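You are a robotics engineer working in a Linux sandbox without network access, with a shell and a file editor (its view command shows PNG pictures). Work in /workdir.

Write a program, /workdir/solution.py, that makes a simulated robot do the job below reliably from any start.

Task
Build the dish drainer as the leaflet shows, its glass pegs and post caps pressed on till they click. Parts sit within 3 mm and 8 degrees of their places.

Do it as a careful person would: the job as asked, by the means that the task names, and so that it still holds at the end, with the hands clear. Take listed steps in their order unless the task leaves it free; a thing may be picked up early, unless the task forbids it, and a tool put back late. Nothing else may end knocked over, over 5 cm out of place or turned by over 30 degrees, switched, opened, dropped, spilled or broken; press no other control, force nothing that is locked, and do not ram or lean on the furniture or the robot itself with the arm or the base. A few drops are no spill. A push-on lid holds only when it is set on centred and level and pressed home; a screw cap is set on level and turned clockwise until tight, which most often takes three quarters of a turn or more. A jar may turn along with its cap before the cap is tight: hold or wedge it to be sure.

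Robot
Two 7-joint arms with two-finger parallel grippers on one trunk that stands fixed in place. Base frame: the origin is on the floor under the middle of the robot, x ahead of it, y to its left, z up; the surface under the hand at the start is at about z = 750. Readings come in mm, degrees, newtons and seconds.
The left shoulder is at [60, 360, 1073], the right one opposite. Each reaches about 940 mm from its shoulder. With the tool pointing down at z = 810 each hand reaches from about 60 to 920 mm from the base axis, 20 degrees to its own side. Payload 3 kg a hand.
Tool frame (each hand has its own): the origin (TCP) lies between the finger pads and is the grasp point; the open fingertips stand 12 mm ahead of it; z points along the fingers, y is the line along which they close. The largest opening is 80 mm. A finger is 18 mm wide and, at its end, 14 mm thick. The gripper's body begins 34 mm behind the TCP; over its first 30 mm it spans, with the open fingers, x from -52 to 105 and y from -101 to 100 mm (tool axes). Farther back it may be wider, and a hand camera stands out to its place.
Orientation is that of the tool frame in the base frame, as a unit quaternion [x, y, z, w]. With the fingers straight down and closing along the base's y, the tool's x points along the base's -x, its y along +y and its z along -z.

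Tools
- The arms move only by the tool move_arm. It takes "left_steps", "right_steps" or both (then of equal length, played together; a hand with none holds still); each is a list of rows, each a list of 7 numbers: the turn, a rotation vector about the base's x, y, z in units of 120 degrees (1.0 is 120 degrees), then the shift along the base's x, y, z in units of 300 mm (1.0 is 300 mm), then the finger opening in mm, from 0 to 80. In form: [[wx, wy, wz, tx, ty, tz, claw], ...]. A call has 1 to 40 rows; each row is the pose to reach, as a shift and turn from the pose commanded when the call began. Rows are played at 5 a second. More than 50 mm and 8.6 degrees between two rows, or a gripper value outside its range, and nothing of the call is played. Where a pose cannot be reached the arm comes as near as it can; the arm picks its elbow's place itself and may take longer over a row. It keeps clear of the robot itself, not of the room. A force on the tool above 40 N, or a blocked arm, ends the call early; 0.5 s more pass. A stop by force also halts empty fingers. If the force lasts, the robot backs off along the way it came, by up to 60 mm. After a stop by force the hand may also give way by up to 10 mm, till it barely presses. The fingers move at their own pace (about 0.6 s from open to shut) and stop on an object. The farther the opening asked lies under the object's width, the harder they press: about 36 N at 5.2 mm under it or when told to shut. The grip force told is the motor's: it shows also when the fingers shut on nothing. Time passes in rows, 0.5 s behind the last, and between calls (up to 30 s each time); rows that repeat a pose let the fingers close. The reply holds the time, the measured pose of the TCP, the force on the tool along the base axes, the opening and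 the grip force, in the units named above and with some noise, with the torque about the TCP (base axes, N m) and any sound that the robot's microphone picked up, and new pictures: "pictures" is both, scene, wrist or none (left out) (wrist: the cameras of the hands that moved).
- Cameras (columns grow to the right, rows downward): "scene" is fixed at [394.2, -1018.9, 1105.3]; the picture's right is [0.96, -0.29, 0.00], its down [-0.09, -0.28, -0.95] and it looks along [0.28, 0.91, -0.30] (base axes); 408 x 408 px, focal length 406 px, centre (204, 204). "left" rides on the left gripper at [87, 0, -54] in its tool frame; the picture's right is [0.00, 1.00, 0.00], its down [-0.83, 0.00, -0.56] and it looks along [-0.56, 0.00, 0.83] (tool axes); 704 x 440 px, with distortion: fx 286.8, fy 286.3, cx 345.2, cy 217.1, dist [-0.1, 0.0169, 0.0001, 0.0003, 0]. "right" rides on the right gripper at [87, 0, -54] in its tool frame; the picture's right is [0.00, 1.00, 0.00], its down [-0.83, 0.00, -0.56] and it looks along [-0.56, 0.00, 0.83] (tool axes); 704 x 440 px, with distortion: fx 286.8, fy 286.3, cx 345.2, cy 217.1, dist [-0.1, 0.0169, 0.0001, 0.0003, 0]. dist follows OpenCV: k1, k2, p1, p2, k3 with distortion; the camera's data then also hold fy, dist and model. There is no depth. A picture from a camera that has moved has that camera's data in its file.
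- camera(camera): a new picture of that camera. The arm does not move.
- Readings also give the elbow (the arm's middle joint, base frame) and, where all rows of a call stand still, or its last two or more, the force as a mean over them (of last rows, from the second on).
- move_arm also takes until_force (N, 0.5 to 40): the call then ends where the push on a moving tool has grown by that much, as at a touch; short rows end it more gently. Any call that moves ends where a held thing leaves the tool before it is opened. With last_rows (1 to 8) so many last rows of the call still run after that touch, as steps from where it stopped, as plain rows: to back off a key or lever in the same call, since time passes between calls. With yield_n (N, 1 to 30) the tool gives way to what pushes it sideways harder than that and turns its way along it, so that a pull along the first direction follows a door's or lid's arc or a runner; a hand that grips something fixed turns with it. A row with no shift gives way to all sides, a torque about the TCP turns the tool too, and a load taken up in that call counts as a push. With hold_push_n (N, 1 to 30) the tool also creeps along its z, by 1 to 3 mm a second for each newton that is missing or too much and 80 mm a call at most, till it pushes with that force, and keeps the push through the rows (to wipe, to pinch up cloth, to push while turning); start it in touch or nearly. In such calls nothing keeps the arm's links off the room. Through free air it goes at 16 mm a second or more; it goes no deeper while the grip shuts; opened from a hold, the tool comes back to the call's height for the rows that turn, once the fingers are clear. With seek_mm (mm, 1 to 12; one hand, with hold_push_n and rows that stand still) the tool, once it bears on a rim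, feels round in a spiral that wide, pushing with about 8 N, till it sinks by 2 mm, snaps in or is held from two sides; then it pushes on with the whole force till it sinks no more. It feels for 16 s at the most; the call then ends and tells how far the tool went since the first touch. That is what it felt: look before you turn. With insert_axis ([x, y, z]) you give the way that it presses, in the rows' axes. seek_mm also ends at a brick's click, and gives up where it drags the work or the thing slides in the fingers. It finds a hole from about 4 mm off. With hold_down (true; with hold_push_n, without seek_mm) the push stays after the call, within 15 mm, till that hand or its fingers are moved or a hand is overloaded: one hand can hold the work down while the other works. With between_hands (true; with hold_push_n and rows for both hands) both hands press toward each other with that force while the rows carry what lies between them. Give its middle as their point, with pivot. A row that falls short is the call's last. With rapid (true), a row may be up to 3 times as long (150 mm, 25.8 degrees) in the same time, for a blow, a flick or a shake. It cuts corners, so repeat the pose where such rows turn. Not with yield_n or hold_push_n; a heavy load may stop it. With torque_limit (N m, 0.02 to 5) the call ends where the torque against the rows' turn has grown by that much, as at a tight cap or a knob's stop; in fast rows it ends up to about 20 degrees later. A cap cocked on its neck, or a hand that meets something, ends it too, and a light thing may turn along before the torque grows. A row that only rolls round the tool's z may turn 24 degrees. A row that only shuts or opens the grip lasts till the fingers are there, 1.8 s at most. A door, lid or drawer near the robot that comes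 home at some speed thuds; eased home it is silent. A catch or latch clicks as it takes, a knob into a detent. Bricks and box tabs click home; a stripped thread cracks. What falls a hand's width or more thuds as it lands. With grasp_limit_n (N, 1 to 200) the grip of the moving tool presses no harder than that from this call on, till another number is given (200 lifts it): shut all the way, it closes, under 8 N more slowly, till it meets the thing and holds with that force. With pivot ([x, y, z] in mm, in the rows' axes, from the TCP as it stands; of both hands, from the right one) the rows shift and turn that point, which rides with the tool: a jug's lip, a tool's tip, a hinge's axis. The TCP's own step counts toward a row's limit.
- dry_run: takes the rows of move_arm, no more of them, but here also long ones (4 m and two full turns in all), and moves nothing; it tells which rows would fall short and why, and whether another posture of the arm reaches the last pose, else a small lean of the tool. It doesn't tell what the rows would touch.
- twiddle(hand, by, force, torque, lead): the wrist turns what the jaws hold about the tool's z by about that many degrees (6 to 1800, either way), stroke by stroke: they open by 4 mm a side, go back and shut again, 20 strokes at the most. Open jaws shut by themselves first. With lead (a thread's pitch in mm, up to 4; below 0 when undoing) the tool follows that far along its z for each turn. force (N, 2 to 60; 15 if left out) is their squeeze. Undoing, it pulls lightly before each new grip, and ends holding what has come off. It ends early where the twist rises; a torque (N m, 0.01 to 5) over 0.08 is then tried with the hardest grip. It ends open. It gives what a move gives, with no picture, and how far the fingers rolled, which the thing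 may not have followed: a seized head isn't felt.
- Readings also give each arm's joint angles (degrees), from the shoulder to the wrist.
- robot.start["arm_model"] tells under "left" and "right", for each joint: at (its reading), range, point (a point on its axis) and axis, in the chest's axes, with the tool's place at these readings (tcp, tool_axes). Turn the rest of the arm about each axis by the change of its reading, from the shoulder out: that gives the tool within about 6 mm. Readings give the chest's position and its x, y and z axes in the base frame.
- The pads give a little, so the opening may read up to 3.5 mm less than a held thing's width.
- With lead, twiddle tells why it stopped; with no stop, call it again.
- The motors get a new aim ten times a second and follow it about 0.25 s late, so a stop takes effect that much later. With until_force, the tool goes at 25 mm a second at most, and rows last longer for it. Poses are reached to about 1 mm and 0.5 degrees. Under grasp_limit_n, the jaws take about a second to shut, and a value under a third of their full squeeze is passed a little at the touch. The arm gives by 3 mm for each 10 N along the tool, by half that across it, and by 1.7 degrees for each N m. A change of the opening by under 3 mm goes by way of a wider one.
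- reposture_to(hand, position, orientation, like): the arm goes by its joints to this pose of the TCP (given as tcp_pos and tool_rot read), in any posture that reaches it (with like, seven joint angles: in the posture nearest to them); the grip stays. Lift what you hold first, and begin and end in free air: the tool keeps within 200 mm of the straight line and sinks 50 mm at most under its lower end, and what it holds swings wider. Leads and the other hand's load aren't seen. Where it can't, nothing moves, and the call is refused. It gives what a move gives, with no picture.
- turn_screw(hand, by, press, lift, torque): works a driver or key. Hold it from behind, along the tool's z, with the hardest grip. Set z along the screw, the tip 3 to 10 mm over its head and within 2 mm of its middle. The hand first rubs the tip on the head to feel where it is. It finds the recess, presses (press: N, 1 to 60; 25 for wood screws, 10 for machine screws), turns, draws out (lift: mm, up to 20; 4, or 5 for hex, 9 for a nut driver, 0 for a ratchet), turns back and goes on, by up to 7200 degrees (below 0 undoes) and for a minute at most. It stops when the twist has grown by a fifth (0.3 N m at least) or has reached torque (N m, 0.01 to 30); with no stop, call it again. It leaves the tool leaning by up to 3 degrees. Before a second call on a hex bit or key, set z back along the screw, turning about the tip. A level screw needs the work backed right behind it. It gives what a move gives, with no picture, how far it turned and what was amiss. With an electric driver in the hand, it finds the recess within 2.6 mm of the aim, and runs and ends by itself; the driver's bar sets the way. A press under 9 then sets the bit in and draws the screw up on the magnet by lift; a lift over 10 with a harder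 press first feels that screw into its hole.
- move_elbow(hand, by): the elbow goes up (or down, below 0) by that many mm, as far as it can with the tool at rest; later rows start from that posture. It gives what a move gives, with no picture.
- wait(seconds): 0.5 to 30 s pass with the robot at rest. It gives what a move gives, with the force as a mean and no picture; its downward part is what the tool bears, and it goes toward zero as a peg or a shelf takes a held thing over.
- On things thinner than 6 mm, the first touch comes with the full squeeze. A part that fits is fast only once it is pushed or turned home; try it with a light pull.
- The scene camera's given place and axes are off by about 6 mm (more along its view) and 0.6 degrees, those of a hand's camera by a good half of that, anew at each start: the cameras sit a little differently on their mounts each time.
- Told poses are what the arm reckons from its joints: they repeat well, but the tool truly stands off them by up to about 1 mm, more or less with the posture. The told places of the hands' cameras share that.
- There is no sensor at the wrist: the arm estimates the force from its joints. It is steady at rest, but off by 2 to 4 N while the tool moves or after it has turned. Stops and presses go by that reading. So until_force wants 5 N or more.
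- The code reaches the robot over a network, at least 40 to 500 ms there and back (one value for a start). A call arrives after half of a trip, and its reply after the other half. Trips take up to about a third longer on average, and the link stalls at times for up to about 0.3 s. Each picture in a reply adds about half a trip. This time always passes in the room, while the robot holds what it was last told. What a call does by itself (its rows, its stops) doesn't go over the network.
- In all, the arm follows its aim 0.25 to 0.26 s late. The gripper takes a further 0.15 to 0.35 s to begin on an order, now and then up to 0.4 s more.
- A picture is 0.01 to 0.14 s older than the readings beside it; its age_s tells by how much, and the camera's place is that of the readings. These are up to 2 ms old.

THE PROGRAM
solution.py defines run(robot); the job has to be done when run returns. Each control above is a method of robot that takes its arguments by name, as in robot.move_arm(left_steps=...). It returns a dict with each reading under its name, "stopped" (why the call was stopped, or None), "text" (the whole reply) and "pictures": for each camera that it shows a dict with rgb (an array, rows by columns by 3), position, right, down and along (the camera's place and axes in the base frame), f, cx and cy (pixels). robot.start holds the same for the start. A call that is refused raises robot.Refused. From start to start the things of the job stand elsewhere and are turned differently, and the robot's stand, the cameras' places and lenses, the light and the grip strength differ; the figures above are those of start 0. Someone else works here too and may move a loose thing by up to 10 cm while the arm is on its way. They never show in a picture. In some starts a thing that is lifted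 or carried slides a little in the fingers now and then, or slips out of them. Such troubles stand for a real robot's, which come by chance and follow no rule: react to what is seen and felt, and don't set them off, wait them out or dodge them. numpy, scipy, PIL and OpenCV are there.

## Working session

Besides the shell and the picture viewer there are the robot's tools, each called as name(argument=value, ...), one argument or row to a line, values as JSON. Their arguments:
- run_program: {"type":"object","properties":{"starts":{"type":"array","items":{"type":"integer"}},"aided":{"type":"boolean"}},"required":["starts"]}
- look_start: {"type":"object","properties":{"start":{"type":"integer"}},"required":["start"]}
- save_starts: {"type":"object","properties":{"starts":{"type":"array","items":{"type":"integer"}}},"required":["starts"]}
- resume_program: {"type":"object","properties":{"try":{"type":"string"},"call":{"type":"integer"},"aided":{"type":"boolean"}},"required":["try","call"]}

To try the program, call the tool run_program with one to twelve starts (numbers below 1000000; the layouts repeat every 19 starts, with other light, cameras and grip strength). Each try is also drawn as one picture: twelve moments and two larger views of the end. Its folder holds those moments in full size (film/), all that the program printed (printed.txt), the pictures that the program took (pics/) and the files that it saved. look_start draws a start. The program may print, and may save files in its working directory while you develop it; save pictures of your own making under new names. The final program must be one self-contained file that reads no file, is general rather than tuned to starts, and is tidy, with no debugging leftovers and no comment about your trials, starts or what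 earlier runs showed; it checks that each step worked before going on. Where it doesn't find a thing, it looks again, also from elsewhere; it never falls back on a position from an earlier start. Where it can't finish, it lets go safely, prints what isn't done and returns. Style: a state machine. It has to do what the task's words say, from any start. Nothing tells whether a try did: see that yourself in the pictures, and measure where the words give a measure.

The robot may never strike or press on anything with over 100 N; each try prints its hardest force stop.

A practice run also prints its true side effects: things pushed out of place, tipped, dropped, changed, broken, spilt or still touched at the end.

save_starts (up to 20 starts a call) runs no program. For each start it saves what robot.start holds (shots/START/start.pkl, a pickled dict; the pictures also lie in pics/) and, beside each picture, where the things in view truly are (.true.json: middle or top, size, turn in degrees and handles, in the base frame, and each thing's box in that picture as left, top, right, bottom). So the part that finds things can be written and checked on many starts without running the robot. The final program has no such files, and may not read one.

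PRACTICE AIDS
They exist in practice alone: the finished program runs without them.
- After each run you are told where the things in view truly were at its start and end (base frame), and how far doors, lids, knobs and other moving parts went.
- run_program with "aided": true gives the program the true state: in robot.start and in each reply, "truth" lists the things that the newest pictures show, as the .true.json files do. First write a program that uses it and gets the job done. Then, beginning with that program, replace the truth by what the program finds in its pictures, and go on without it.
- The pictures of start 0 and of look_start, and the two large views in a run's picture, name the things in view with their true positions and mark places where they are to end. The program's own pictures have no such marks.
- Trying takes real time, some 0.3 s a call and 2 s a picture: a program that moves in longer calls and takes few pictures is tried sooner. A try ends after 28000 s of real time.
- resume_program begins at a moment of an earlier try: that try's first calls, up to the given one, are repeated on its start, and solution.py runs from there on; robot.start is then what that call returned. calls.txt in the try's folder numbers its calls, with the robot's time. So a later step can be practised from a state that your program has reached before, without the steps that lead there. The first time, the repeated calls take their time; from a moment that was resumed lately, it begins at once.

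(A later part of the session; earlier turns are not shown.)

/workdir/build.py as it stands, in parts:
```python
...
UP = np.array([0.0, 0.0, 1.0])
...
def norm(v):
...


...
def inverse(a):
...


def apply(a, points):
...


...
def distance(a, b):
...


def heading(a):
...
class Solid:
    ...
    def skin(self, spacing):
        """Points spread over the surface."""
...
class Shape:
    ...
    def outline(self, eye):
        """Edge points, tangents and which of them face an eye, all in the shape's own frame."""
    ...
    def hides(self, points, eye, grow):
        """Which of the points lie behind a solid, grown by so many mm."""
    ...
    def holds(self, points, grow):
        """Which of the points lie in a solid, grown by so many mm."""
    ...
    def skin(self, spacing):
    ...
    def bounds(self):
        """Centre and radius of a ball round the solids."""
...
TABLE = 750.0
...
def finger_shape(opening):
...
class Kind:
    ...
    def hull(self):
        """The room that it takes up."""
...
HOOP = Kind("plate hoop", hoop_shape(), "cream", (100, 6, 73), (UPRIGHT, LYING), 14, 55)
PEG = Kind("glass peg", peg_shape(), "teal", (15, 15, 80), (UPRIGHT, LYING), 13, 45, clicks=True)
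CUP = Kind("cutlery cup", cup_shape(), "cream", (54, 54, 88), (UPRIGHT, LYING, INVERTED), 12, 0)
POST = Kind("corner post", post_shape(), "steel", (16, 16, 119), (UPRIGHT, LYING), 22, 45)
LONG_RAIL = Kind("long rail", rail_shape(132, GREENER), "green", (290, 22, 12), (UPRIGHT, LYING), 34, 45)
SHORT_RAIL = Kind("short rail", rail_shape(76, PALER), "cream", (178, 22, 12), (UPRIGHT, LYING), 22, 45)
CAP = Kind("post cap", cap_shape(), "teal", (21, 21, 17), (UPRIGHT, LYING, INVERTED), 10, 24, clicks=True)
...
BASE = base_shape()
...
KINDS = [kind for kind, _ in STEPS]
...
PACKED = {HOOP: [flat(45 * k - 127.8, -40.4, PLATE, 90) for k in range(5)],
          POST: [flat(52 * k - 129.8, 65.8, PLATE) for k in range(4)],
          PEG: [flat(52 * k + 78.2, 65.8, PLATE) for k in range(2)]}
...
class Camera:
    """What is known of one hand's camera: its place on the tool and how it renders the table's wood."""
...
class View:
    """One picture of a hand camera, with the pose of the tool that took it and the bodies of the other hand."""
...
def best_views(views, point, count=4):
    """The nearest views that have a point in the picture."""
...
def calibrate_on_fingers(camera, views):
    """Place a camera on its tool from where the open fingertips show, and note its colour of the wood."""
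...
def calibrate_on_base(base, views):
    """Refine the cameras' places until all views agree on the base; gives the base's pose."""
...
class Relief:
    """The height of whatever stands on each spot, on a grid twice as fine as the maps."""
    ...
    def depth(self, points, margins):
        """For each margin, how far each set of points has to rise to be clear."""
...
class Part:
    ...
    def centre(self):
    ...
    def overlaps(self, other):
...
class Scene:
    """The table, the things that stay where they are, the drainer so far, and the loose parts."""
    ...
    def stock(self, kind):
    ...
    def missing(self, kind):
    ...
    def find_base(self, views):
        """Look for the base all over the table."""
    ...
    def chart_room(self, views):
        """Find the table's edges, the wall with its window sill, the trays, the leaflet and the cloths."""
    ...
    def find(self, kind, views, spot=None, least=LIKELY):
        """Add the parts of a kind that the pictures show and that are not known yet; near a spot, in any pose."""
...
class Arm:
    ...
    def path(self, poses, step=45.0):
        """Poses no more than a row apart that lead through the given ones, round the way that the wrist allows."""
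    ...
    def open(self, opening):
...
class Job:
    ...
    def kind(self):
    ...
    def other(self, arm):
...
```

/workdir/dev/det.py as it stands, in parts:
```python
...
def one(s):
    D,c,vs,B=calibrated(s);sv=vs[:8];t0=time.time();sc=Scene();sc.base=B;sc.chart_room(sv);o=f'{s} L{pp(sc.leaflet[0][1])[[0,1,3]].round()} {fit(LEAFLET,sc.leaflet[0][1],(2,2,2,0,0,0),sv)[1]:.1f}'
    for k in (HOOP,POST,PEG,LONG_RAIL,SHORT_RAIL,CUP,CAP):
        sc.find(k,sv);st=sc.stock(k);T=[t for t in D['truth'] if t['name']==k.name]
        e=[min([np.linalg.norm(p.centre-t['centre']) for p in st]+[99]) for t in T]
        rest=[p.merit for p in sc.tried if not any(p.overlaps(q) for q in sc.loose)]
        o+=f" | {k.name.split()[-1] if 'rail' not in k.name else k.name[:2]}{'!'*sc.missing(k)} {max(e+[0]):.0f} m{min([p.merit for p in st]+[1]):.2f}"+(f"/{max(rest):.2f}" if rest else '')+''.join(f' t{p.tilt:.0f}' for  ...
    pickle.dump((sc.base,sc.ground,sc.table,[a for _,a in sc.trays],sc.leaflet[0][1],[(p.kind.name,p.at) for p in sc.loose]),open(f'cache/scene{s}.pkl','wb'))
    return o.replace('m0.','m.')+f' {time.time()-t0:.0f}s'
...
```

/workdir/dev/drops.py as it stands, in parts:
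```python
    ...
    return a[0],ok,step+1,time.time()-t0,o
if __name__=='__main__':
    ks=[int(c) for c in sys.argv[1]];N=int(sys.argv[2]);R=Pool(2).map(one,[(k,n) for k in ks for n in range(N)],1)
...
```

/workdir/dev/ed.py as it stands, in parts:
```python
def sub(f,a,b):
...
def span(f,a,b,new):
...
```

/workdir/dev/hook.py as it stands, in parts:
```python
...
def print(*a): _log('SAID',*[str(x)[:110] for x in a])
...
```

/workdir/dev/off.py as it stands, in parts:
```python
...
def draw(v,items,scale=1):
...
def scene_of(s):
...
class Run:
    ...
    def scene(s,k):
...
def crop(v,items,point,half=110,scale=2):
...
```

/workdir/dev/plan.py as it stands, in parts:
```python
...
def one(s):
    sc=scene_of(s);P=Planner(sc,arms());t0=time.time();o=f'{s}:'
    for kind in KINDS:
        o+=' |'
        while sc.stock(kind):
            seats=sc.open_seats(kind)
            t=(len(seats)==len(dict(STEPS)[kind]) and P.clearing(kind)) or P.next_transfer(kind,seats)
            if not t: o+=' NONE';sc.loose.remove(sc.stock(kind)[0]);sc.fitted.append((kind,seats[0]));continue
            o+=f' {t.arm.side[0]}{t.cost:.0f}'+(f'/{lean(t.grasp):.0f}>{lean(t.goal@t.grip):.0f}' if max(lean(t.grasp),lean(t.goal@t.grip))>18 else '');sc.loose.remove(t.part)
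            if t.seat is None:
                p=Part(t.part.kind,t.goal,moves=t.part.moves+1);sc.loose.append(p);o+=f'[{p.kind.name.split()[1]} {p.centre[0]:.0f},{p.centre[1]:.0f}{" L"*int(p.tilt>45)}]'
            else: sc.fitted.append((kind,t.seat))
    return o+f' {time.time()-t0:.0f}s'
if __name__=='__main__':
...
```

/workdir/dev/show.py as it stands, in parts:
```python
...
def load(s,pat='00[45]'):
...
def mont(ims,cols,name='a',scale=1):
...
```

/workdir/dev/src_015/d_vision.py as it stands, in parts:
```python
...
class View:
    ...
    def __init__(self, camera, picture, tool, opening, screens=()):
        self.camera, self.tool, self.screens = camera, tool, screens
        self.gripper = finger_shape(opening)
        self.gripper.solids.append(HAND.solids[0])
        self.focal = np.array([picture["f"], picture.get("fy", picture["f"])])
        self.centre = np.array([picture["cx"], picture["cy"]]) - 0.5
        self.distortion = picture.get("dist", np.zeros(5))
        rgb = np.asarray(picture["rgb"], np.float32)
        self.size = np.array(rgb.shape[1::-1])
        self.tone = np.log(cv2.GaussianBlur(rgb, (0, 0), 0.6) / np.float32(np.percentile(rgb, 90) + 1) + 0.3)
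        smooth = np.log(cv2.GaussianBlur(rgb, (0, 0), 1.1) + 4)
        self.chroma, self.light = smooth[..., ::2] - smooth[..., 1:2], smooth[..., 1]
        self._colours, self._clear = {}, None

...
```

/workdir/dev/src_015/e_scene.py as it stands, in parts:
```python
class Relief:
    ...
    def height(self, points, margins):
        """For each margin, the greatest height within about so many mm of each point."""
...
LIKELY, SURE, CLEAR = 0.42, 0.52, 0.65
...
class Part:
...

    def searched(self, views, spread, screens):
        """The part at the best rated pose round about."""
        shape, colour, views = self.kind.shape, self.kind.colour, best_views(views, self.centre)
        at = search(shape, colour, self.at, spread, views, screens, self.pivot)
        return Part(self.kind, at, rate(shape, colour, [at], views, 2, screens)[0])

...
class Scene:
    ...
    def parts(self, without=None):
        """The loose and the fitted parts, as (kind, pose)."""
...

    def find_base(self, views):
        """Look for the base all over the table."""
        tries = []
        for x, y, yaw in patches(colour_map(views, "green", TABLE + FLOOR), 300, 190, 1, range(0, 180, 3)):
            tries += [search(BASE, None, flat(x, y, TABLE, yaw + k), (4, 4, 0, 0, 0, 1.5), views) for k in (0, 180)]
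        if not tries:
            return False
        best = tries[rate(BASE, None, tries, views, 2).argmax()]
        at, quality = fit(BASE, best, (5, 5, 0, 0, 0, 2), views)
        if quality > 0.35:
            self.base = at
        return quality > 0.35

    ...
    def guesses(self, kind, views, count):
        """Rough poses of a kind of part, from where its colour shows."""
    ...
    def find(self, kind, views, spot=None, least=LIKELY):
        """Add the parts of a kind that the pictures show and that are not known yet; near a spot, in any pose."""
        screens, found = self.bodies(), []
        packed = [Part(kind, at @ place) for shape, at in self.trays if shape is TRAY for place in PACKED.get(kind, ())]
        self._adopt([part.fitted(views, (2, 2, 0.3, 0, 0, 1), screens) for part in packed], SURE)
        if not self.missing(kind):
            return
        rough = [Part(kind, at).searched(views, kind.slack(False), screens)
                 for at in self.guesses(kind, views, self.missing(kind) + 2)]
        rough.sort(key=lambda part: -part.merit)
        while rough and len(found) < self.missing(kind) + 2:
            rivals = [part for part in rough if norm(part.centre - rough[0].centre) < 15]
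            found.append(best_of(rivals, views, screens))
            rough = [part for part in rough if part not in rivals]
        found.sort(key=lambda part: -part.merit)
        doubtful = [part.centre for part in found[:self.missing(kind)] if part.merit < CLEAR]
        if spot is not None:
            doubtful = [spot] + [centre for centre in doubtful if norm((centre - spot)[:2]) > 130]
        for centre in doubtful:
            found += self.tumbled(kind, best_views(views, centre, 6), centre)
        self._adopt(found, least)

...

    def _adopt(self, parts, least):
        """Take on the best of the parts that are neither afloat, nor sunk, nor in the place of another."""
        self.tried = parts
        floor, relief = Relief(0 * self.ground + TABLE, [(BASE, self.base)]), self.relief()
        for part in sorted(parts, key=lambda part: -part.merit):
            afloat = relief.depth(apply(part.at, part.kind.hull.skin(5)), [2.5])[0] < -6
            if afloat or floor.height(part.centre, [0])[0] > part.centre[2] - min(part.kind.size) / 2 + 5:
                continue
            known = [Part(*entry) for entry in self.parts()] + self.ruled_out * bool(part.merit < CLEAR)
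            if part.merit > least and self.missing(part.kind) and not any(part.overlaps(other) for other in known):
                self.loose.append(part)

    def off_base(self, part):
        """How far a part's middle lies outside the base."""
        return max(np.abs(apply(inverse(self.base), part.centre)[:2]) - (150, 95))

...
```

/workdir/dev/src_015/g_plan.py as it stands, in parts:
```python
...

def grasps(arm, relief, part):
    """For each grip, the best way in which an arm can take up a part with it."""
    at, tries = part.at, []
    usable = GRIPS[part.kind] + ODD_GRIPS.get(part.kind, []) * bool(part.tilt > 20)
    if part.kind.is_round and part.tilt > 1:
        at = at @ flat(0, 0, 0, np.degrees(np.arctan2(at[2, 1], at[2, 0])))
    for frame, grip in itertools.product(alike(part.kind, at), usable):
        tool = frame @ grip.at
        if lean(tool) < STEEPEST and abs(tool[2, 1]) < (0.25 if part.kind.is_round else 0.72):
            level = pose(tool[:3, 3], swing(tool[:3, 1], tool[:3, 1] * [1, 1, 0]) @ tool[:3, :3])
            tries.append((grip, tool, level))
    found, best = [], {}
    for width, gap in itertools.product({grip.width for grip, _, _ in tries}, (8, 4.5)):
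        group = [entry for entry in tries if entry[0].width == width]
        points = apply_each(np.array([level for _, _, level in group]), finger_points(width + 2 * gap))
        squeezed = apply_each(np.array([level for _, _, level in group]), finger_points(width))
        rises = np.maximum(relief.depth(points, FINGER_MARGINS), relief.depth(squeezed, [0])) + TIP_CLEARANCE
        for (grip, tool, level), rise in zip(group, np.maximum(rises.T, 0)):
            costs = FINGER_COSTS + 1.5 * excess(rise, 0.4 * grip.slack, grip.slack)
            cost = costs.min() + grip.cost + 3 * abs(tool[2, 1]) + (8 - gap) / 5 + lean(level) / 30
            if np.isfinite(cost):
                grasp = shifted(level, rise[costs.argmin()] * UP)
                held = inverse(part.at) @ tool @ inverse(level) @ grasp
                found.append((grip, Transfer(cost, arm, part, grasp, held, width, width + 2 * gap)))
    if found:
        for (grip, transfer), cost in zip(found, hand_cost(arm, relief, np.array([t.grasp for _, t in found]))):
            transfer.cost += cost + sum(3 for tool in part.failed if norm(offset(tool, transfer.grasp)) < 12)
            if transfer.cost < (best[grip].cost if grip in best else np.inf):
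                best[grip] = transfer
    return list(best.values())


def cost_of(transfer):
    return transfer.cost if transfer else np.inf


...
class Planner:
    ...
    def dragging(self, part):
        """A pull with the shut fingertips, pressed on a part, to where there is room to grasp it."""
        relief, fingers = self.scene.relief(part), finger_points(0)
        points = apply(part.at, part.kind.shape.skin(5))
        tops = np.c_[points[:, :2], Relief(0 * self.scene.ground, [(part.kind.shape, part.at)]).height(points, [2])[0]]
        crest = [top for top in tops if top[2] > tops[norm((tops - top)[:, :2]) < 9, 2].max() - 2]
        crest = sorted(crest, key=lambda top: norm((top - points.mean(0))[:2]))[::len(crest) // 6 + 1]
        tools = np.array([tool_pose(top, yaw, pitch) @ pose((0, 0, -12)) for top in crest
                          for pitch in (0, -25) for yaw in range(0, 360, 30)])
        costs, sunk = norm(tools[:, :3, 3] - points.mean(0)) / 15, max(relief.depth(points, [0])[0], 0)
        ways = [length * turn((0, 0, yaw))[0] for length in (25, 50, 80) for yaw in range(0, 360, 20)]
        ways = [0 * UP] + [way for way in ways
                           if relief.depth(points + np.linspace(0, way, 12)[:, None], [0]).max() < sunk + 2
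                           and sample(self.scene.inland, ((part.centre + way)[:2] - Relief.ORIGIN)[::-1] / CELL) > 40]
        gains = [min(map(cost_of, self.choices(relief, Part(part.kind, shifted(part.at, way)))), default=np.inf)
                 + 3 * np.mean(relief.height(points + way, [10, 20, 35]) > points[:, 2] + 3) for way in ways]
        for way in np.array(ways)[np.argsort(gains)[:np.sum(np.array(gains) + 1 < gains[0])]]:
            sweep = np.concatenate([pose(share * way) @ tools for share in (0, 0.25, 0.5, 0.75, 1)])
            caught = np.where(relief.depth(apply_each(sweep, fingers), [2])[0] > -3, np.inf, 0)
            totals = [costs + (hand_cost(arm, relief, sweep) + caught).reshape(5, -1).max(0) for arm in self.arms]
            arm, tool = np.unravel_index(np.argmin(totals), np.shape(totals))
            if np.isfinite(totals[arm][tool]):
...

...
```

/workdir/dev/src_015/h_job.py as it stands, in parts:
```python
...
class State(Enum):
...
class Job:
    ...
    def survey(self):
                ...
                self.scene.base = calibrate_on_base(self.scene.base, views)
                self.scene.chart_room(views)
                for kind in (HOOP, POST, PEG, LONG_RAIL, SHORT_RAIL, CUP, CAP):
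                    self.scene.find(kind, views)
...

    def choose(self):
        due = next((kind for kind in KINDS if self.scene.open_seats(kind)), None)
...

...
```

```bash
cd /workdir/dev && export OMP_NUM_THREADS=1 && cat > mksurv.py <<'E'
from off import *
from multiprocessing import Pool
os.makedirs('cache/surv',exist_ok=True)
def one(d):
    n=os.path.basename(d);f=f'cache/surv/{n}.pkl'
    if os.path.exists(f):return
    if n=='015_start109':sh=pickle.load(open('cache/s109.pkl','rb'))
    else:
        try:sh=Run(n).sh[:8]
        except Exception as e:print(n,e);return
    sh=[{k:x[k] for k in('pic','hand','tool','w')} for x in sh];cams={h:Camera() for h in('left','right')}
    vs=[View(cams[x['hand']],dict(x['pic'],rgb=cv2.imdecode(x['pic']['rgb'],1)),x['tool'],80) for x in sh]
    for h,c in cams.items():calibrate_on_fingers(c,[v for v in vs if v.camera is c])
    sc=Scene();sc.find_base(vs);B=calibrate_on_base(sc.base,vs)
    pickle.dump((sh,{h:(c.mount,c.wood) for h,c in cams.items()},B),open(f,'wb'))
if __name__=='__main__':
    Pool(2).map(one,[d for d in sorted(glob.glob('../runs/*')) if int(os.path.basename(d)[:3])>=14 or d.endswith(('013_start1','013_start12','013_start5','013_start6','013_start8'))])
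E
cat >> off.py <<'E'
def surv(n):
    sh,m,B=pickle.load(open(f'/workdir/dev/cache/surv/{n}.pkl','rb'));cams={h:Camera() for h in m};vs=[]
    for h,c in cams.items():c.mount,c.wood=m[h]
    for x in sh:
        rgb=cv2.imdecode(x['pic']['rgb'],1);vs.append(View(cams[x['hand']],dict(x['pic'],rgb=rgb),x['tool'],80));vs[-1].rgb=rgb
    return vs,B
E
cat > det2.py <<'E'
from off import *
from multiprocessing import Pool
def one(n):
    vs,B=surv(n);s=int(n.split('start')[1]);ref=scene_of(s%19);t0=time.time();sc=Scene();sc.base=B;sc.chart_room(vs);o=f'{s}({s%19}) b{distance(B,ref.base):.0f}'
    for k in (HOOP,POST,PEG,LONG_RAIL,SHORT_RAIL,CUP,CAP):
        sc.find(k,vs);st=sc.stock(k)
        e=[min([np.linalg.norm(p.centre-t.centre) for p in st]+[99]) for t in ref.stock(k)]
        rest=[p.merit for p in getattr(sc,'tried',[]) if not any(p.overlaps(q) for q in sc.loose)]
        o+=f" |{k.name.split()[-1][:2] if 'rail' not in k.name else k.name[:2]}{'!'*sc.missing(k)}"+(f" E{max(e):.0f}" if max(e)>4 else '')+f" {min([p.merit for p in st]+[1]):.2f}"+(f"/{max(rest):.2f}" if rest else '')
    return o.replace('0.','.')+f' {time.time()-t0:.0f}s'
if __name__=='__main__':
    N=[os.path.basename(f)[:-4] for f in sorted(glob.glob('cache/surv/*.pkl'))]
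    if sys.argv[1:]:N=[n for n in N if n.split('start')[1] in sys.argv[1:] or n[:4] in sys.argv[1:]]
    for o in Pool(2).imap(one,N):print(o,flush=True)
E
time python mksurv.py; time python det2.py; tail -5 ../runs/015_start109/printed.txt | cut -c1-200
```

```text
1(1) b0 |ho .76 |po .76 |pe .91 |lo .83 |sh .91/.44 |cu .90/.33 |ca .76 22s
12(12) b0 |ho .73 |po .76 |pe .92 |lo .87 |sh .83/.43 |cu .74/.66 |ca .68 21s
5(5) b0 |ho .62 |po .76 |pe .94 |lo .78 |sh .85/.40 |cu .81 |ca .73 20s
6(6) b0 |ho .76 |po .70 |pe .86 |lo .90/.34 |sh .92/.44 |cu .82/.36 |ca .78 22s
8(8) b0 |ho .71 |po .77 |pe .92 |lo .85 |sh .77/.43 |cu .78/.13 |ca .77 21s
0(0) b0 |ho .72 |po .79 |pe .80 |lo .85 |sh .91/.43 |cu .91/.48 |ca .73 19s
10(10) b0 |ho .71 |po .76 |pe .76 |lo .77 |sh .90/.34 |cu .83/.58 |ca .83 21s
11(11) b0 |ho .75 |po .70 |pe .89 |lo .86/.34 |sh .92/.49 |cu E5 .76/.47 |ca .77 21s
13(13) b0 |ho .69 |po .73 |pe .86 |lo .86/.32 |sh .89/.51 |cu .90/.52 |ca .75 20s
15(15) b0 |ho .71 |po .75 |pe .68 |lo .81/.32 |sh .90/.36 |cu .84/.39 |ca .67 20s
18(18) b0 |ho .77 |po .73 |pe .89 |lo! E52 .79/.80 |sh .86/.42 |cu .82/.50 |ca .74 23s
2(2) b0 |ho .70 |po .82 |pe .86 |lo .81/.22 |sh .85/.42 |cu .81/.51 |ca .63/.18 24s
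3(3) b0 |ho .70 |po .71 |pe .85 |lo .90 |sh .94/.30 |cu .86/.50 |ca .86 20s
4(4) b0 |ho .59 |po .74 |pe .90 |lo .87/.26 |sh .89/.48 |cu .73/.36 |ca .76 21s
7(7) b0 |ho .68 |po .78 |pe .93 |lo .89 |sh .90/.44 |cu .94/.43 |ca .81 21s
100(5) b0 |ho .56 |po .69 |pe .88 |lo .74 |sh .88/.29 |cu .83/.41 |ca .80 20s
101(6) b1 |ho .76 |po .73 |pe .88 |lo .87 |sh .86/.33 |cu .81/.51 |ca .81/.55 22s
102(7) b0 |ho .68 |po .72 |pe .94 |lo .90 |sh .91/.45 |cu .94 |ca .81 21s
103(8) b1 |ho .76 |po .75 |pe .89 |lo .84 |sh .85/.47 |cu .86 |ca .77 21s
104(9) b1 |ho .62 |po .69 |pe .89 |lo .88 |sh .91/.39 |cu .94/.33 |ca .77 21s
105(10) b1 |ho .73 |po .77 |pe .82 |lo .82 |sh .91/.41 |cu .93/.35 |ca .79 21s
106(11) b1 |ho .74 |po .75 |pe .86 |lo .81/.21 |sh .85/.46 |cu .84/.43 |ca .74 21s
107(12) b0 |ho .70 |po .66 |pe .86 |lo .82/.27 |sh .87/.44 |cu .90 |ca E7 .57/.21 24s
108(13) b1 |ho .72 |po .77 |pe .89 |lo .86/.25 |sh .89/.60 |cu .71/.56 |ca .83 20s
109(14) b1 |ho .73 |po .81 |pe .80 |lo .81/.44 |sh .83/.37 |cu .78/.57 |ca E5 .68 19s
110(15) b1 |ho .71 |po .82 |pe .74 |lo .85 |sh .89/.38 |cu E5 .87/.37 |ca .52/.20 22s
111(16) b1 |ho .77 |po .77 |pe .89 |lo .86/.32 |sh .91/.37 |cu .93/.55 |ca .79 21s
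real	0m37.891s
user	1m3.570s
sys	0m2.039s

real	4m58.337s
user	9m21.656s
sys	0m10.520s
```

```bash
cd /workdir/dev && export OMP_NUM_THREADS=1 && cat > t.py <<'E'
from off import *
vs,B=surv('014_start18');sc=Scene();sc.base=B;sc.chart_room(vs)
for k in (HOOP,POST,PEG,LONG_RAIL):sc.find(k,vs)
rel=Relief(sc.ground,[(BASE,B),*sc.trays])
for p in sc.tried:print(p.centre.round(),round(heading(p.at)),round(p.tilt),round(p.merit,2),p in sc.loose,rel.depth(apply(p.at,p.kind.hull.skin(5)),[2.5]),[p.overlaps(q) for q in sc.stock(LONG_RAIL)])
print([(p.centre.round(),heading(p.at),p.tilt) for p in scene_of(18).stock(LONG_RAIL)])
v=best_views(vs,sc.tried[0].centre)[0]
mont([draw(v,[(p.kind.shape,p.at) for p in sc.tried[:2]])],1)
E
python t.py
```

```text
[598. -57. 772.] 176 0 0.8 False [-7.7] [np.False_]
[ 594. -109.  772.] 176 4 0.79 True [3.06] [np.True_]
[589. -88. 754.] 160 3 0.29 False [24.23] [np.False_]
[617. -85. 774.] 13 0 0.26 False [0.55] [np.False_]
[(array([ 594., -109.,  772.]), np.float64(176.18431954474553), np.float64(3.7564211053955985)), (array([598., -57., 772.]), np.float64(176.15706004362883), np.float64(0.0778558063083436))]
```

```bash
cd /workdir/dev && export OMP_NUM_THREADS=1 && cat > e.py <<'E'
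from ed import *
sub('src/d_vision.py','smooth[..., ::2] - smooth[..., 1:2], smooth[..., 1]','smooth[..., ::2] - smooth[..., 1:2], smooth[..., 1].copy()')
span('src/e_scene.py','    def _adopt(','    def off_base','''    def doubt(self, part, floor, relief):
        """How much speaks against a pose: that it floats over all else, sinks in, or runs through another part."""
        afloat = -relief.depth(apply(part.at, part.kind.hull.skin(5)), [2.5])[0]
        sunk = floor.height(part.centre, [0])[0] - part.centre[2] + min(part.kind.size) / 2
        others = [Part(*entry) for entry in self.parts()]
        crossed = any(part.pierces(other) or other.pierces(part) for other in others)
        return 0.02 * max(afloat - 4, 0) + 0.04 * max(sunk - 3, 0) + 0.15 * crossed

    def _adopt(self, parts, least):
        """Take on the likeliest of the parts, unless another one is in their place."""
        self.tried = parts
        floor, relief = Relief(0 * self.ground + TABLE, [(BASE, self.base)]), self.relief()
        for part in parts:
            part.merit -= self.doubt(part, floor, relief)
        for part in sorted(parts, key=lambda part: -part.merit):
            known = [Part(*entry) for entry in self.parts()] + self.ruled_out * bool(part.merit < CLEAR)
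            if part.merit > least and self.missing(part.kind) and not any(part.overlaps(other) for other in known):
                self.loose.append(part)

''')
sub('src/e_scene.py','''    def searched(self''','''    def pierces(self, other):
        if norm(self.centre - other.centre) > self.kind.shape.bounds[1] + other.kind.shape.bounds[1]:
            return False
        return other.kind.shape.holds(apply(inverse(other.at) @ self.at, self.kind.shape.skin(3)), -4).any()

    def searched(self''')
sub('src/e_scene.py','self.guesses(kind, views, self.missing(kind) + 2)','self.guesses(kind, views, self.missing(kind) + 5)')
E
python e.py; time python det2.py 109 18 12 10 108 111 13 101
```

```text
12(12) b0 |ho .73 |po .76 |pe .92 |lo .87 |sh .83/.43 |cu .74/.66 |ca .68 23s
10(10) b0 |ho .71 |po .76 |pe .76 |lo .77 |sh .90/.34 |cu .83/.43 |ca .83 24s
13(13) b0 |ho .69 |po .73 |pe .86 |lo .86/.36 |sh .89/.40 |cu .90/.50 |ca .75 24s
18(18) b0 |ho .77 |po .73 |pe .89 |lo .72/.29 |sh .86/.27 |cu .82/.47 |ca .74 25s
101(6) b1 |ho .76 |po .73 |pe .88 |lo .87 |sh .86/.17 |cu .81/.34 |ca .81/.38 24s
108(13) b1 |ho .72 |po .77 |pe .89 |lo .86 |sh .89/.61 |cu .71/.56 |ca .83 21s
109(14) b1 |ho .73 |po .81 |pe .80 |lo .81/.44 |sh .83/.47 |cu .78/.46 |ca E5 .68 23s
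111(16) b1 |ho .77 |po .77 |pe .89 |lo .86 |sh .91/.38 |cu .93/.60 |ca .79 24s
real	1m36.559s
user	3m4.389s
sys	0m3.005s
```

```bash
cd /workdir/dev && export OMP_NUM_THREADS=1 && cat > t.py <<'E'
from off import *
ims=[]
for n,K in (('013_start12',CUP),('015_start108',CUP),('015_start108',SHORT_RAIL),('015_start111',CUP)):
    vs,B=surv(n);sc=Scene();sc.base=B;sc.chart_room(vs)
    for k in (HOOP,POST,PEG,LONG_RAIL,SHORT_RAIL,CUP):
        sc.find(k,vs)
        if k is K:break
    p=max((p for p in sc.tried if not any(p.overlaps(q) for q in sc.loose)),key=lambda p:p.merit)
    for q in (sc.stock(K)[0],p):
        print(n,q.centre.round(),round(q.tilt),round(q.merit,2));ims.append(crop(best_views(vs,q.centre)[0],[(K.shape,q.at)],q.centre,80,1.5))
mont(ims,4)
E
python t.py
```

```text
013_start12 [600. 630. 776.] 90 0.74
013_start12 [433. 434. 779.] 90 0.66
015_start108 [478.  88. 794.] 0 0.71
015_start108 [976. 596. 785.] 90 0.56
015_start108 [ 527. -316.  772.] 0 0.92
015_start108 [ 986. -599.  758.] 39 0.61
015_start111 [795. 287. 801.] 0 0.93
015_start111 [ 917. -166.  805.] 160 0.6
```

View /workdir/view/a.png

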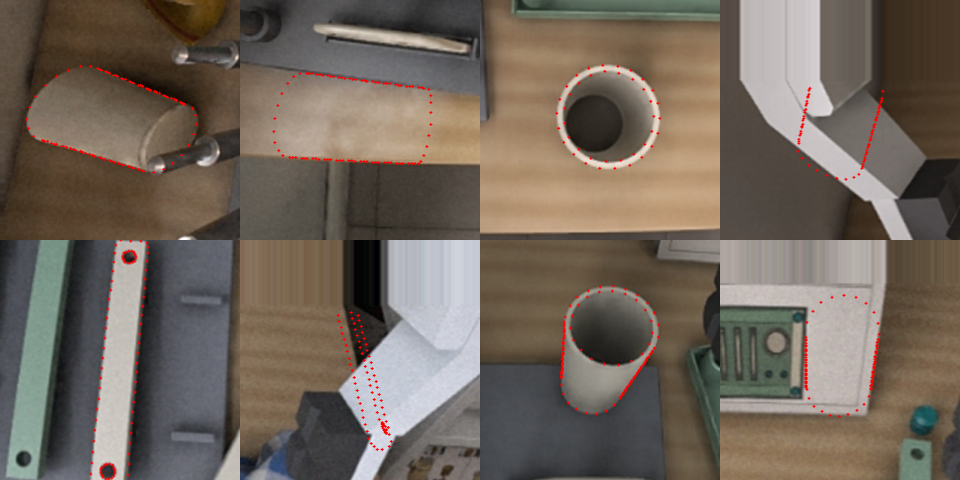

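```bash
cd /workdir/dev && export OMP_NUM_THREADS=1 && cat > e.py <<'E'
from ed import *
span('src/h_job.py','''                self.scene.chart_room(views)
''','    def choose','''                self.scene.loose = []
                self.scene.chart_room(views)
                for kind in (HOOP, POST, PEG, LONG_RAIL, SHORT_RAIL, CUP, CAP):
                    self.scene.find(kind, views)
                if self.scene.is_certain():
                    break
        if self.scene.base is None:
            print("The drainer's base was not found.")
            return State.FINISH
        return State.CHOOSE

''')
sub('src/e_scene.py','''    def find_base(''','''    def is_certain(self):
        """Whether all parts are found, each either clearly seen or standing as it came packed."""
        clear = [part.merit > CLEAR or part.kind in PACKED and part.tilt < 3 for part in self.loose]
        return all(clear) and not any(map(self.missing, KINDS))

    def find_base(''')
sub('src/g_plan.py','''def grasps(arm, relief, part):''','''def brushes(part, tool, opening):
    """Whether the open fingers meet the part itself on their way straight down."""
    rim = apply(part.at, part.kind.shape.outline(apply(inverse(part.at), part.centre + 1e4 * UP))[0])
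    back = inverse(tool)
    return finger_shape(opening).hides(apply(back, rim), apply(back, part.centre - 1e4 * UP), 2).any()


def grasps(arm, relief, part):''')
sub('src/g_plan.py','''    found, best = [], {}
    for width, gap in itertools.product({grip.width for grip, _, _ in tries}, (8, 4.5)):''','''    found, best, askew = [], {}, part.kind is HOOP and part.tilt > 10
    for width, gap in itertools.product({grip.width for grip, _, _ in tries}, (8, 4.5, 16)[:2 + askew]):''')
sub('src/g_plan.py','(8 - gap) / 5','abs(8 - gap) / 5')
span('src/g_plan.py','''            if transfer.cost < (best[grip].cost''','def cost_of','''    for grip, transfer in sorted(found, key=lambda entry: entry[1].cost):
        if grip not in best and transfer.cost < np.inf:
            if not (askew and brushes(part, transfer.grasp, transfer.opening)):
                best[grip] = transfer
    return list(best.values())


''')
sub('src/g_plan.py','part.kind is HOOP and part.tilt > 10','part.kind is HOOP and bool(part.tilt > 10)')
sub('src/g_plan.py','''        tops = np.c_[''','''        if np.ptp(points[:, 2]) > 65:
            return None
        tops = np.c_[''')
E
python e.py; python sum.py 015; cat drops.py
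```

```text
100: L24#25 INJECTED hoop [576.9 171.5 809.3] | L25#25 hoop slipped out of fingers | L29#31 hoop: fingers met something on way down x3 | L38#40 hoop: fingers shut to 11.4 mm | L41#43 hoop: fingers met something on way down | L43#44 a hoop is not where it was seen | L48#52 hoop: fingers met something on way down x5 | L62#65 a hoop is not where it was seen | L67#73 hoop: fingers met something on way down x5 | L81#86 a hoop is not where it was seen | L86#94 hoop: fingers met something on way down x3 | L95#103 hoop: fingers shut to 0.0 mm | L97#104 a hoop is not where it was seen
101: L36#37 INJECTED hoop [633.1 162.5 874.8] | L37#37 hoop slipped out of fingers | L53#74 a hoop is not where it was seen | L56#77 A hoop was not found. | L58#93 no hoop is at hand | L61#109 a hoop is not where it was seen | L89#136 INJECTED peg [665.8 -44.8 840.7] | L90#136 peg slipped out of fingers | L151#195 INJECTED short rail [595.3 -271.1 901.2] | L153#195 short rail slipped out of fingers | L182#223 INJECTED post cap [717.5 -300.6 902.2] | L184#223 post cap slipped out of fingers
102: L38#38 INJECTED hoop [591.8 265.6 854.6] | L39#38 hoop slipped out of fingers | L50#50 INJECTED peg [624.1 132.4 855.4] | L51#50 peg slipped out of fingers | L75#70 cup: it has moved | L77#71 a cup is not where it was seen | L96#90 post slipped out of fingers
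103: L6#10 INJECTED hoop [645.9 152.4 806.8] | L7#10 hoop slipped out of fingers | L38#39 INJECTED peg [736.7 479.3 802.4] | L39#39 peg slipped out of fingers | L72#66 INJECTED post [718.7 364.2 804.5] | L73#66 post slipped out of fingers | L117#112 short rail: it has moved | L119#113 a short rail is not where it was seen
104: L22#24 INJECTED hoop [546.6 181.3 852.0] | L23#24 hoop slipped out of fingers | L33#40 a hoop lies otherwise than it seemed | L76#82 INJECTED peg [741.4 435.1 869.1] | L77#82 peg slipped out of fingers | L96#99 INJECTED post [648.3 258.9 870.3] | L98#99 post slipped out of fingers | L104#109 a post is not where it was seen x3 | L118#135 post: fingers shut to 0.0 mm | L120#136 a post lies otherwise than it seemed | L124#139 post: fingers shut to 0.0 mm x2 | L129#143 a post is not where it was seen x3 | L143#176 a post lies otherwise than it seemed x2 | L149#179 a post is not where it was seen x2 | L159#201 post: fingers shut to 0.0 mm x2 | L164#205 a post is not where it was seen | L168#211 a post lies otherwise than it seemed | L171#213 a post is not where it was seen x4 | L189#250 a post lies otherwise than it seemed | L192#252 a post is not where it was seen x2 | L206#279 post: fingers shut to 0.0 mm
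105: L10#14 INJECTED hoop [570.0 104.6 860.6] | L11#14 hoop slipped out of fingers | L54#51 INJECTED peg [585.5 -10.7 860.5] | L56#51 peg slipped out of fingers | L144#131 INJECTED post cap [524.9 -505.5 881.6] | L146#131 post cap slipped out of fingers
106: L10#15 long rail slipped out of fingers | L48#50 INJECTED hoop [679.9 200.8 855.2] | L49#50 hoop slipped out of fingers | L53#62 a hoop is not where it was seen x2 | L63#90 a hoop lies otherwise than it seemed | L74#100 a hoop is not where it was seen | L84#122 hoop: fingers met something on way down x3 | L92#129 a hoop is not where it was seen x5 | L114#161 (left hand): force | L116#161 a hoop is not where it was seen | L124#179 hoop: fingers met something on way down | L126#180 a hoop is not where it was seen | L131#188 hoop: fingers shut to 11.5 mm x2 | L136#192 a hoop is not where it was seen | L143#202 hoop: fingers met something on way down x4 | L154#212 a hoop is not where it was seen | L161#222 hoop: fingers met something on way down x4 | L172#232 SKIPPED hoop | L184#240 INJECTED peg [679.3 147.7 862.4] | L186#240 peg slipped out of fingers | L193#248 a peg lies otherwise than it seemed | L201#255 peg: fingers met something on way down x5 | L215#268 a peg is not where it was seen x2 | L225#298 peg: fingers met something on way down x3 | L233#305 a peg is not where it was seen | L237#311 a peg lies otherwise than it seemed | L239#313 no peg is at hand | L242#329 a peg is not where it was seen | L245#335 A peg was not found. | L247#351 no peg is at hand | L248#351 A peg was not found. | L250#367 SKIPPED peg | L255#370 cup slipped out of fingers | L277#391 post slipped out of fingers | L284#399 a post lies otherwise than it seemed x2 | L301#414 post slipped out of fingers | L304#418 a post lies otherwise than it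 seemed x2 | L318#430 INJECTED post [591.1 418.2 802.8] | L319#430 post slipped out of fingers | L331#442 no post is at hand | L335#452 post: fingers shut to 0.0 mm | L337#453 a post is not where it was seen | L344#462 post slipped out of fingers | L348#468 post: it has moved | L351#471 post: fingers shut to 0.0 mm | L353#472 a post is not where it was seen | L358#478 post: it has moved | L360#479 a post is not where it was seen | L365#485 post: it has moved | L368#488 post: fingers shut to 0.0 mm | L370#489 a post is not where it was seen | L376#505 post: it has moved | L378#506 a post is not where it was seen | L383#513 post: it has moved | L385#514 a post is not where it was seen | L390#521 post: it has moved | L392#522 a post is not where it was seen x2 | L402#542 post: it has moved | L404#543 a post is not where it was seen x2
107: L20#23 a post cap lies otherwise than it seemed | L63#58 INJECTED peg [690.5 328.7 854.5] | L65#58 peg slipped out of fingers | L68#62 a peg lies otherwise than it seemed | L70#64 no peg is at hand | L77#77 a peg lies otherwise than it seemed | L132#129 one end of long rail missed its post x2
108: L16#19 INJECTED hoop [568.8 196.9 858.0] | L17#19 hoop slipped out of fingers | L24#35 hoop stopped 14 mm above its seat | L27#37 hoop stopped 13 mm above its seat | L30#39 hoop stopped 12 mm above its seat x2 | L35#41 hoop does not go in | L42#47 hoop does not sit in its place | L45#49 a hoop is not where it was seen | L75#78 INJECTED peg [609.9 -88.1 855.0] | L77#78 peg slipped out of fingers
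109: L47#104 A hoop was not found. | L50#120 a hoop is not where it was seen x2 | L58#148 A hoop was not found.
110: L4#7 a post cap lies otherwise than it seemed | L33#33 INJECTED hoop [649.3 43.8 874.8] | L34#33 hoop slipped out of fingers | L40#59 no hoop is at hand | L41#59 A hoop was not found. | L43#75 SKIPPED hoop | L105#127 INJECTED short rail [665.8 -209.1 901.9] | L107#127 short rail slipped out of fingers | L124#148 INJECTED post cap [624.2 -38.0 902.1] | L126#148 post cap slipped out of fingers | L150#175 no post cap is at hand x2
111: L12#15 INJECTED hoop [730.9 154.1 854.4] | L13#15 hoop slipped out of fingers | L62#57 INJECTED cup [763.7 243.3 862.6] | L64#57 cup slipped out of fingers | L74#68 post: fingers shut to 14.4 mm | L133#126 INJECTED post cap [878.6 -130.0 901.5] | L135#126 post cap slipped out of fingers | L146#135 post cap: it has moved
from off import *
from multiprocessing import Pool
def lay(sc,kind,posture,x,y,yaw,rng):
    at=kind.resting(posture,x,y,TABLE,yaw);rel=Relief(sc.ground,sc.bodies());d=rel.depth(apply(at,kind.hull.skin(4)),[0])[0]
    return noisy(kind,shifted(at,d*UP),rng),d
def noisy(kind,at,rng): return nudged(at@kind.middle,rng.normal(size=6)*[.4,.4,.4,.7,.7,.7])@inverse(kind.middle)
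def case(ki,n):
    rng=np.random.default_rng(n*10+ki);kind=KINDS[ki];sc=scene_of(int(rng.integers(19))).when_due(kind);seats=sc.open_seats(kind);st=sc.stock(kind)
    for i in rng.permutation(len(seats))[:rng.integers(len(seats))]: sc.mark_fitted(sc.stock(kind)[0],seats[i])
    p=sc.stock(kind)[0];sc.loose.remove(p)
    while True:
        u=rng.random();xy=(p.centre*u+(1-u)*(sc.base@sc.open_seats(kind)[0])[:3,3])[:2]+rng.normal(size=2)*45
        po=int(rng.integers(len(kind.postures)) if kind in (CUP,CAP,*RAILS) else 1)
        at,d=lay(sc,kind,kind.postures[po],*xy,rng.random()*360,rng)
        if d<(26 if kind not in RAILS else 100):break
    p=Part(kind,at);sc.loose.append(p);return sc,p,rng,f'{kind.name[-4:]}{n} {"ULI"[po]} {xy.round().astype(int).tolist()} h{d:.0f} ob{sc.off_base(p):.0f}:'
def one(a):
    sc,p,rng,o=case(*a);kind=p.kind;P=Planner(sc,arms());t0=time.time();ok=False
    for step in range(14):
        due=next(k for k in KINDS if sc.open_seats(k))
        t=P.emptying(due) or P.next_transfer(due,sc.open_seats(due))
        if not t:o+=' NONE';break
        mine=t.part is p;sc.loose.remove(t.part)
        o+=' '+('' if mine else '~'+t.part.kind.name[-4:])+t.arm.side[0]+(f'{t.cost:.0f}/{lean(t.grasp):.0f}>{lean(t.goal@t.grip):.0f}' if mine else '')
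        if t.seat is not None:
            sc.fitted.append((t.part.kind,t.seat))
            if mine: ok=True;break
            continue
        g=t.goal
        if t.topples:
            k=np.argmax(np.abs(g[2,:3])*[0,kind is HOOP,kind in RAILS]) if not kind.is_round else None
            c=Part(kind,g).centre
            if k is None:
                z=g[:3,2];tz=UP*np.sign(z[2]) if kind is CAP and abs(z[2])>.7 else unit(z*[1,1,0]);Rm=swing(z,tz)@g[:3,:3];h=kind.size[2]/2 if abs(tz[2])>.5 else kind.size[0]/2
            else: Rm=swing(g[:3,k]*np.sign(g[2,k]),UP)@g[:3,:3];h=kind.size[k]/2
            g=pose((*c[:2],sc.relief().height(c,[0])[0]+h),Rm)@inverse(kind.middle)
        q=Part(t.part.kind,noisy(t.part.kind,g,rng),moves=t.part.moves+1);sc.loose.append(q);o+='['+('drag' if not t.width else 'T' if t.topples else '')+('L' if q.tilt>45 else 'U')+']'
        if mine:p=q
    return a[0],ok,step+1,time.time()-t0,o
if __name__=='__main__':
    ks=[int(c) for c in sys.argv[1]];N=int(sys.argv[2]);R=Pool(2).map(one,[(k,n) for k in ks for n in range(N)],1)
    for k in ks:
        r=[x for x in R if x[0]==k];print(KINDS[k].name,sum(x[1] for x in r),'/',len(r),'steps %.1f tmax %.0f'%(np.mean([x[2] for x in r]),max(x[3] for x in r)))
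        for x in r:
            if not x[1] or len(sys.argv)>3:print('  ',x[4][:170],'%.0fs'%x[3])
```

```bash
cd /workdir/runs/015_start106 && sed -n '1,14p;251,258p;272,350p' log.txt | cut -c1-210
```

```text
INJECT ((plate hoop 1) (glass peg 1) (corner post 2) (long rail 1) (post cap 2))
survey #0-7 t41 30s  (rail (655 -113 772) 0 0.85) (rail (655 -61 772) 0 0.81) (rail (561 -179 773) 0 0.89) (rail (559 -314 757) 0 0.86) ( cup (870 359 792) 49 0.71) ( cap (863 -148 757) 0 0.80) ( cap (886 -105 
choose  t41 7s  == cutlery cup left 6.85 [870.4 358.5 792.1] -> [515.0 134.0 779.0] tilt 49 DOWN89 lean 26 16
inspect #8-9 t80 1s (0.86 [-7.1 1.9 -0.0 1.7 7.1 -3.9])
grasp #10-10 t91 0s (0.83)
set_down #11-12 t122 2s (0.82 0.92 [1.1 -0.3 -1.2] 0.57 0.57 [1.4 -0.3 -1.3] -2.12)
choose  t125 8s  == long rail right 2.78 [654.9 -61.5 772.1] -> [612.5 -345.0 750.0] tilt 0 DOWN0 lean 0 0
inspect #13-14 t147 1s (0.79 [0.7 0.1 0.6 -0.0 0.2 -0.0])
grasp #15-15 t158 0s (0.71)
SAID Setback: the long rail slipped out of the fingers
   ! left 158.90 None stopped in row 1 (right hand): the held thing left the tool; the commanded pose is now the measured one (299.80 380.20 1050.20) 61.80
look_round #16-19 t174 5s  (rail (655 -62 773) 0 0.86) missing (0 0 0 0 0 0 0) base (0.73 0.90 0.92 0.80) [-0.2 0.5 -0.0 -0.0]
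choose  t174 4s  == long rail right 2.75 [654.7 -61.8 772.5] -> [612.5 -345.0 750.0] tilt 0 DOWN0 lean 0 0
inspect #20-21 t191 1s (0.80 [0.3 0.4 -0.0 -0.0 0.1 0.0])
choose  t2449 3s  == cutlery cup left 7.79 [515.0 90.0 779.0] -> [712.1 57.9 760.2] tilt 90 seat lean 45 45
inspect #368-369 t2467 2s (0.70 [5.6 -2.5 1.5 -0.6 -2.1 6.8])
grasp #370-370 t2480 0s (0.77)
   ! left 2483.20 None stopped in row 10 (left hand): the held thing left the tool; the commanded pose is now the measured one (545.00 60.70 940.00) 0.00
SAID Setback: the cutlery cup slipped out of the fingers
look_round #371-374 t2503 7s  ( cup (467 -22 775) 89 0.82) missing (-4 0 0 0 0 0 0) base (0.67 0.81 0.90 0.77) [0.0 -0.1 0.1 0.0]
choose  t2503 6s  == cutlery cup right 2.71 [467.3 -21.9 774.5] -> [515.0 172.5 750.0] tilt 89 DOWN0 lean 44 45
inspect #375-375 t2527 1s (0.83 [-0.2 -1.8 0.6 0.6 1.0 115.3])
verify #388-388 t2671 0s (0.66 [-0.7 -0.9 -0.2 -0.2 0.3 0.0]) base (0.68) [0.1 -0.0 0.1 0.0]
choose  t2671 1s  == corner post left 0.00 [636.1 493.5 817.5] -> [605.1 274.8 760.2] tilt 0 seat lean 0 0
inspect #389-390 t2680 1s (0.75 [0.0 0.4 -0.1 0.0 0.0 8.2])
grasp #391-391 t2692 0s (0.76)
   ! left 2696.80 None stopped in row 16 (left hand): the held thing left the tool; the commanded pose is now the measured one (619.20 368.20 905.90) 0.00
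SAID Setback: the corner post slipped out of the fingers
look_round #392-395 t2716 7s  (post (651 356 769) 94 0.77) missing (-4 0 0 0 0 0 0) base (0.87 0.76 0.78 0.87) [-0.6 0.5 -0.5 0.0]
choose  t2716 16s  == corner post left 7.99 [650.8 356.0 769.0] -> [544.8 134.0 768.0] tilt 94 DOWN89 lean 4 5
inspect #396-397 t2748 1s (0.82 [6.2 -3.1 0.7 -1.7 -4.2 2.0])
grasp #398-398 t2759 0s (0.80)
set_down #399-399 t2771 0s (0.90 0.89 [4.5 0.3 0.3] -5.58)
choose  t2775 1s  == corner post left 5.84 [515.0 82.5 768.0] -> [605.6 275.4 759.6] tilt 90 seat lean 45 45
SAID Setback: a corner post lies otherwise than it seemed
inspect #400-401 t2782 1s (0.64 [20.3 -2.1 115.1 -176.3 6.6 15.9])
choose  t2782 15s  == corner post left 8.45 [519.7 83.1 758.9] -> [799.8 441.5 776.0] tilt 79 DOWN89 lean 11 4
inspect #402-403 t2804 1s (0.74 [8.0 2.9 106.4 175.7 -16.3 -10.3])
grasp #404-404 t2815 0s (0.77)
set_down #405-405 t2828 0s (0.79 0.72 [-0.0 15.7 -0.6] -5.28)
choose  t2831 1s  == corner post left 7.47 [770.0 390.0 776.0] -> [605.6 275.4 759.6] tilt 90 seat lean 30 60
SAID Setback: a corner post lies otherwise than it seemed
inspect #406-407 t2838 1s (0.71 [4.9 -3.4 106.7 179.9 3.0 0.9])
choose  t2838 14s  == corner post left 8.10 [774.5 401.6 769.8] -> [515.0 149.5 768.0] tilt 91 DOWN89 lean 14 15
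inspect #408-409 t2859 1s (0.80 [3.6 3.4 116.7 179.5 -0.0 0.2])
grasp #410-410 t2870 0s (0.80)
set_down #411-411 t2882 0s (0.90 0.88 [3.2 -0.7 1.5] -5.32)
choose  t2886 1s  == corner post left 5.95 [515.0 90.0 768.0] -> [605.6 275.4 759.6] tilt 90 seat lean 30 60
inspect #412-413 t2892 1s (0.74 [10.9 -2.5 -1.4 -0.1 -0.4 -49.7])
grasp #414-414 t2903 0s (0.82)
   ! left 2907.10 thud stopped in row 15 (left hand): the held thing left the tool; the commanded pose is now the measured one (562.80 179.60 899.70) 0.00
SAID Setback: the corner post slipped out of the fingers
look_round #415-418 t2924 6s  (post (524 161 758) 90 0.71) missing (-4 0 0 0 0 0 0) base (0.73 0.81 0.84 0.80) [-0.0 -0.4 0.3 -0.1]
choose  t2924 5s  == corner post left 2.78 [524.4 161.4 758.0] -> [537.5 -15.0 750.0] tilt 90 DOWN0 lean 45 45
SAID Setback: a corner post lies otherwise than it seemed
inspect #419-420 t2945 1s (0.67 [-0.6 -0.4 89.3 180.0 0.0 0.1])
choose  t2945 24s  == corner post right 8.91 [526.3 191.1 757.6] -> [591.0 -419.8 768.0] tilt 90 DOWN89 lean 15 21
SAID Setback: a corner post lies otherwise than it seemed
inspect #421-422 t2988 2s (0.65 [6.0 7.5 -10.1 0.0 -0.3 -0.0])
choose  t2988 3s  == corner post left 0.00 [688.0 494.0 817.5] -> [611.1 11.5 760.0] tilt 0 seat lean 0 0
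inspect #423-424 t3007 1s (0.73 [0.3 0.5 -0.3 0.0 0.0 -39.7])
grasp #425-425 t3021 0s (0.80)
align #426-426 t3031 0s (0.89 0.83 [0.2 3.1 -0.9]) base (0.82) [0.9 -0.5 0.2 -0.1]
insert  t3040 0s (True [-0.3 0.5 -0.5 0.5 -0.0 -0.1] )
verify #427-427 t3046 0s (0.70 [0.4 -0.1 -0.0 -0.2 0.0 -0.0]) base (0.62) [-0.2 -0.3 -0.2 0.2]
choose  t3046 3s  == corner post left 0.00 [584.1 493.0 817.5] -> [604.5 274.7 760.0] tilt 0 seat lean 0 0
inspect #428-429 t3058 1s (0.73 [-0.3 0.6 0.0 0.0 0.0 -37.3])
grasp #430-430 t3070 0s (0.77)
SAID INJECTED corner post [591.1 418.2 802.8]
SAID Setback: the corner post slipped out of the fingers
look_round #431-434 t3093 7s  (post (677 472 766) 90 0.88) missing (-4 0 0 0 0 0 0) base (0.86 0.76 0.83 0.84) [-0.5 1.3 -0.2 -0.0]
choose  t3093 9s  == corner post left 3.58 [677.1 472.3 766.1] -> [560.0 465.0 758.0] tilt 90 DOWN0 lean 30 60
inspect #435-435 t3111 1s (0.88 [2.6 0.6 -0.0 0.8 -4.7 -0.0])
grasp #436-436 t3123 0s (0.90)
set_down #437-437 t3137 0s (0.89 0.91 [-2.7 5.5 5.1] 1.33)
choose  t3140 3s  == corner post left 0.00 [560.0 465.0 817.5] -> [757.7 278.7 759.8] tilt 0 seat lean 0 0
inspect #438-439 t3151 1s (0.70 [-1.9 0.4 -0.5 0.0 0.0 -0.3])
grasp #440-440 t3164 0s (0.79)
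align #441-441 t3170 0s (0.89 0.79 [-0.8 -3.8 1.0]) base (0.81) [0.9 -0.4 0.2 0.2]
insert  t3179 0s (True [-0.9 -0.9 -0.1 -0.4 0.2 -0.0] )
verify #442-442 t3186 0s (0.71 [-0.1 -0.8 -0.3 -0.5 -0.0 -0.0]) base (0.76) [-0.3 -0.2 0.5 -0.2]
SAID Setback: no corner post is at hand
search #443-450 t3227 7s  (post (595 270 824) 39 0.68) missing (-4 0 0 0 0 0 0) base (0.73 0.76 0.72 0.65) [-0.9 0.1 -0.5 -0.0]
choose  t3227 0s  == corner post left 2.04 [595.3 270.3 823.8] -> [605.4 275.5 760.0] tilt 39 seat lean 24 15
inspect #451-452 t3244 1s (0.56 [22.0 -19.7 13.3 -32.4 -25.7 -16.5]) base (0.79 0.76) [0.9 -0.5 0.4 -0.0]
SAID Setback: corner post: the fingers shut to 0.0 mm
grasp #453-453 t3260 0s (0.55)
SAID Setback: a corner post is not where it was seen
inspect #454-455 t3268 1s (0.47 [17.9 16.3 -7.5 12.9 -15.2 7.4]) base (0.77 0.80) [-0.6 0.7 -0.5 -0.0]
look_round #456-459 t3282 6s  (post (524 161 757) 90 0.84) missing (-4 0 0 0 0 0 0) base (0.75 0.77 0.82 0.80) [-0.2 0.0 0.2 0.0]
choose  t3282 4s  == corner post left 3.85 [524.2 161.0 757.3] -> [560.0 465.0 758.0] tilt 90 DOWN0 lean 30 60
inspect #460-461 t3300 1s (0.78 [0.1 -0.6 0.2 -0.2 0.4 0.0])
grasp #462-462 t3311 0s (0.83)
   ! left 3313.70 None stopped in row 8 (left hand): the held thing left the tool; the commanded pose is now the measured one (524.50 165.30 899.90) 0.00
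SAID Setback: the corner post slipped out of the fingers
look_round #463-466 t3333 6s  (post (884 -347 756) 117 0.81) missing (-4 0 0 0 0 0 0) base (0.55 0.78 0.83 0.72) [0.0 -0.3 -0.0 -0.1]
choose  t3333 18s  == corner post right 10.90 [883.8 -347.1 756.5] -> [701.0 -331.1 846.2] tilt 117 TOPPLE lean 63 45
inspect #467-468 t3371 1s (0.56 [-0.3 23.7 18.5 16.1 14.7 -12.3])
SAID Setback: corner post: it has moved
grasp #469-469 t3380 0s (0.28)
inspect #470-471 t3387 1s (0.61 [-6.8 50.2 -11.1 17.9 16.3 -16.9])
```

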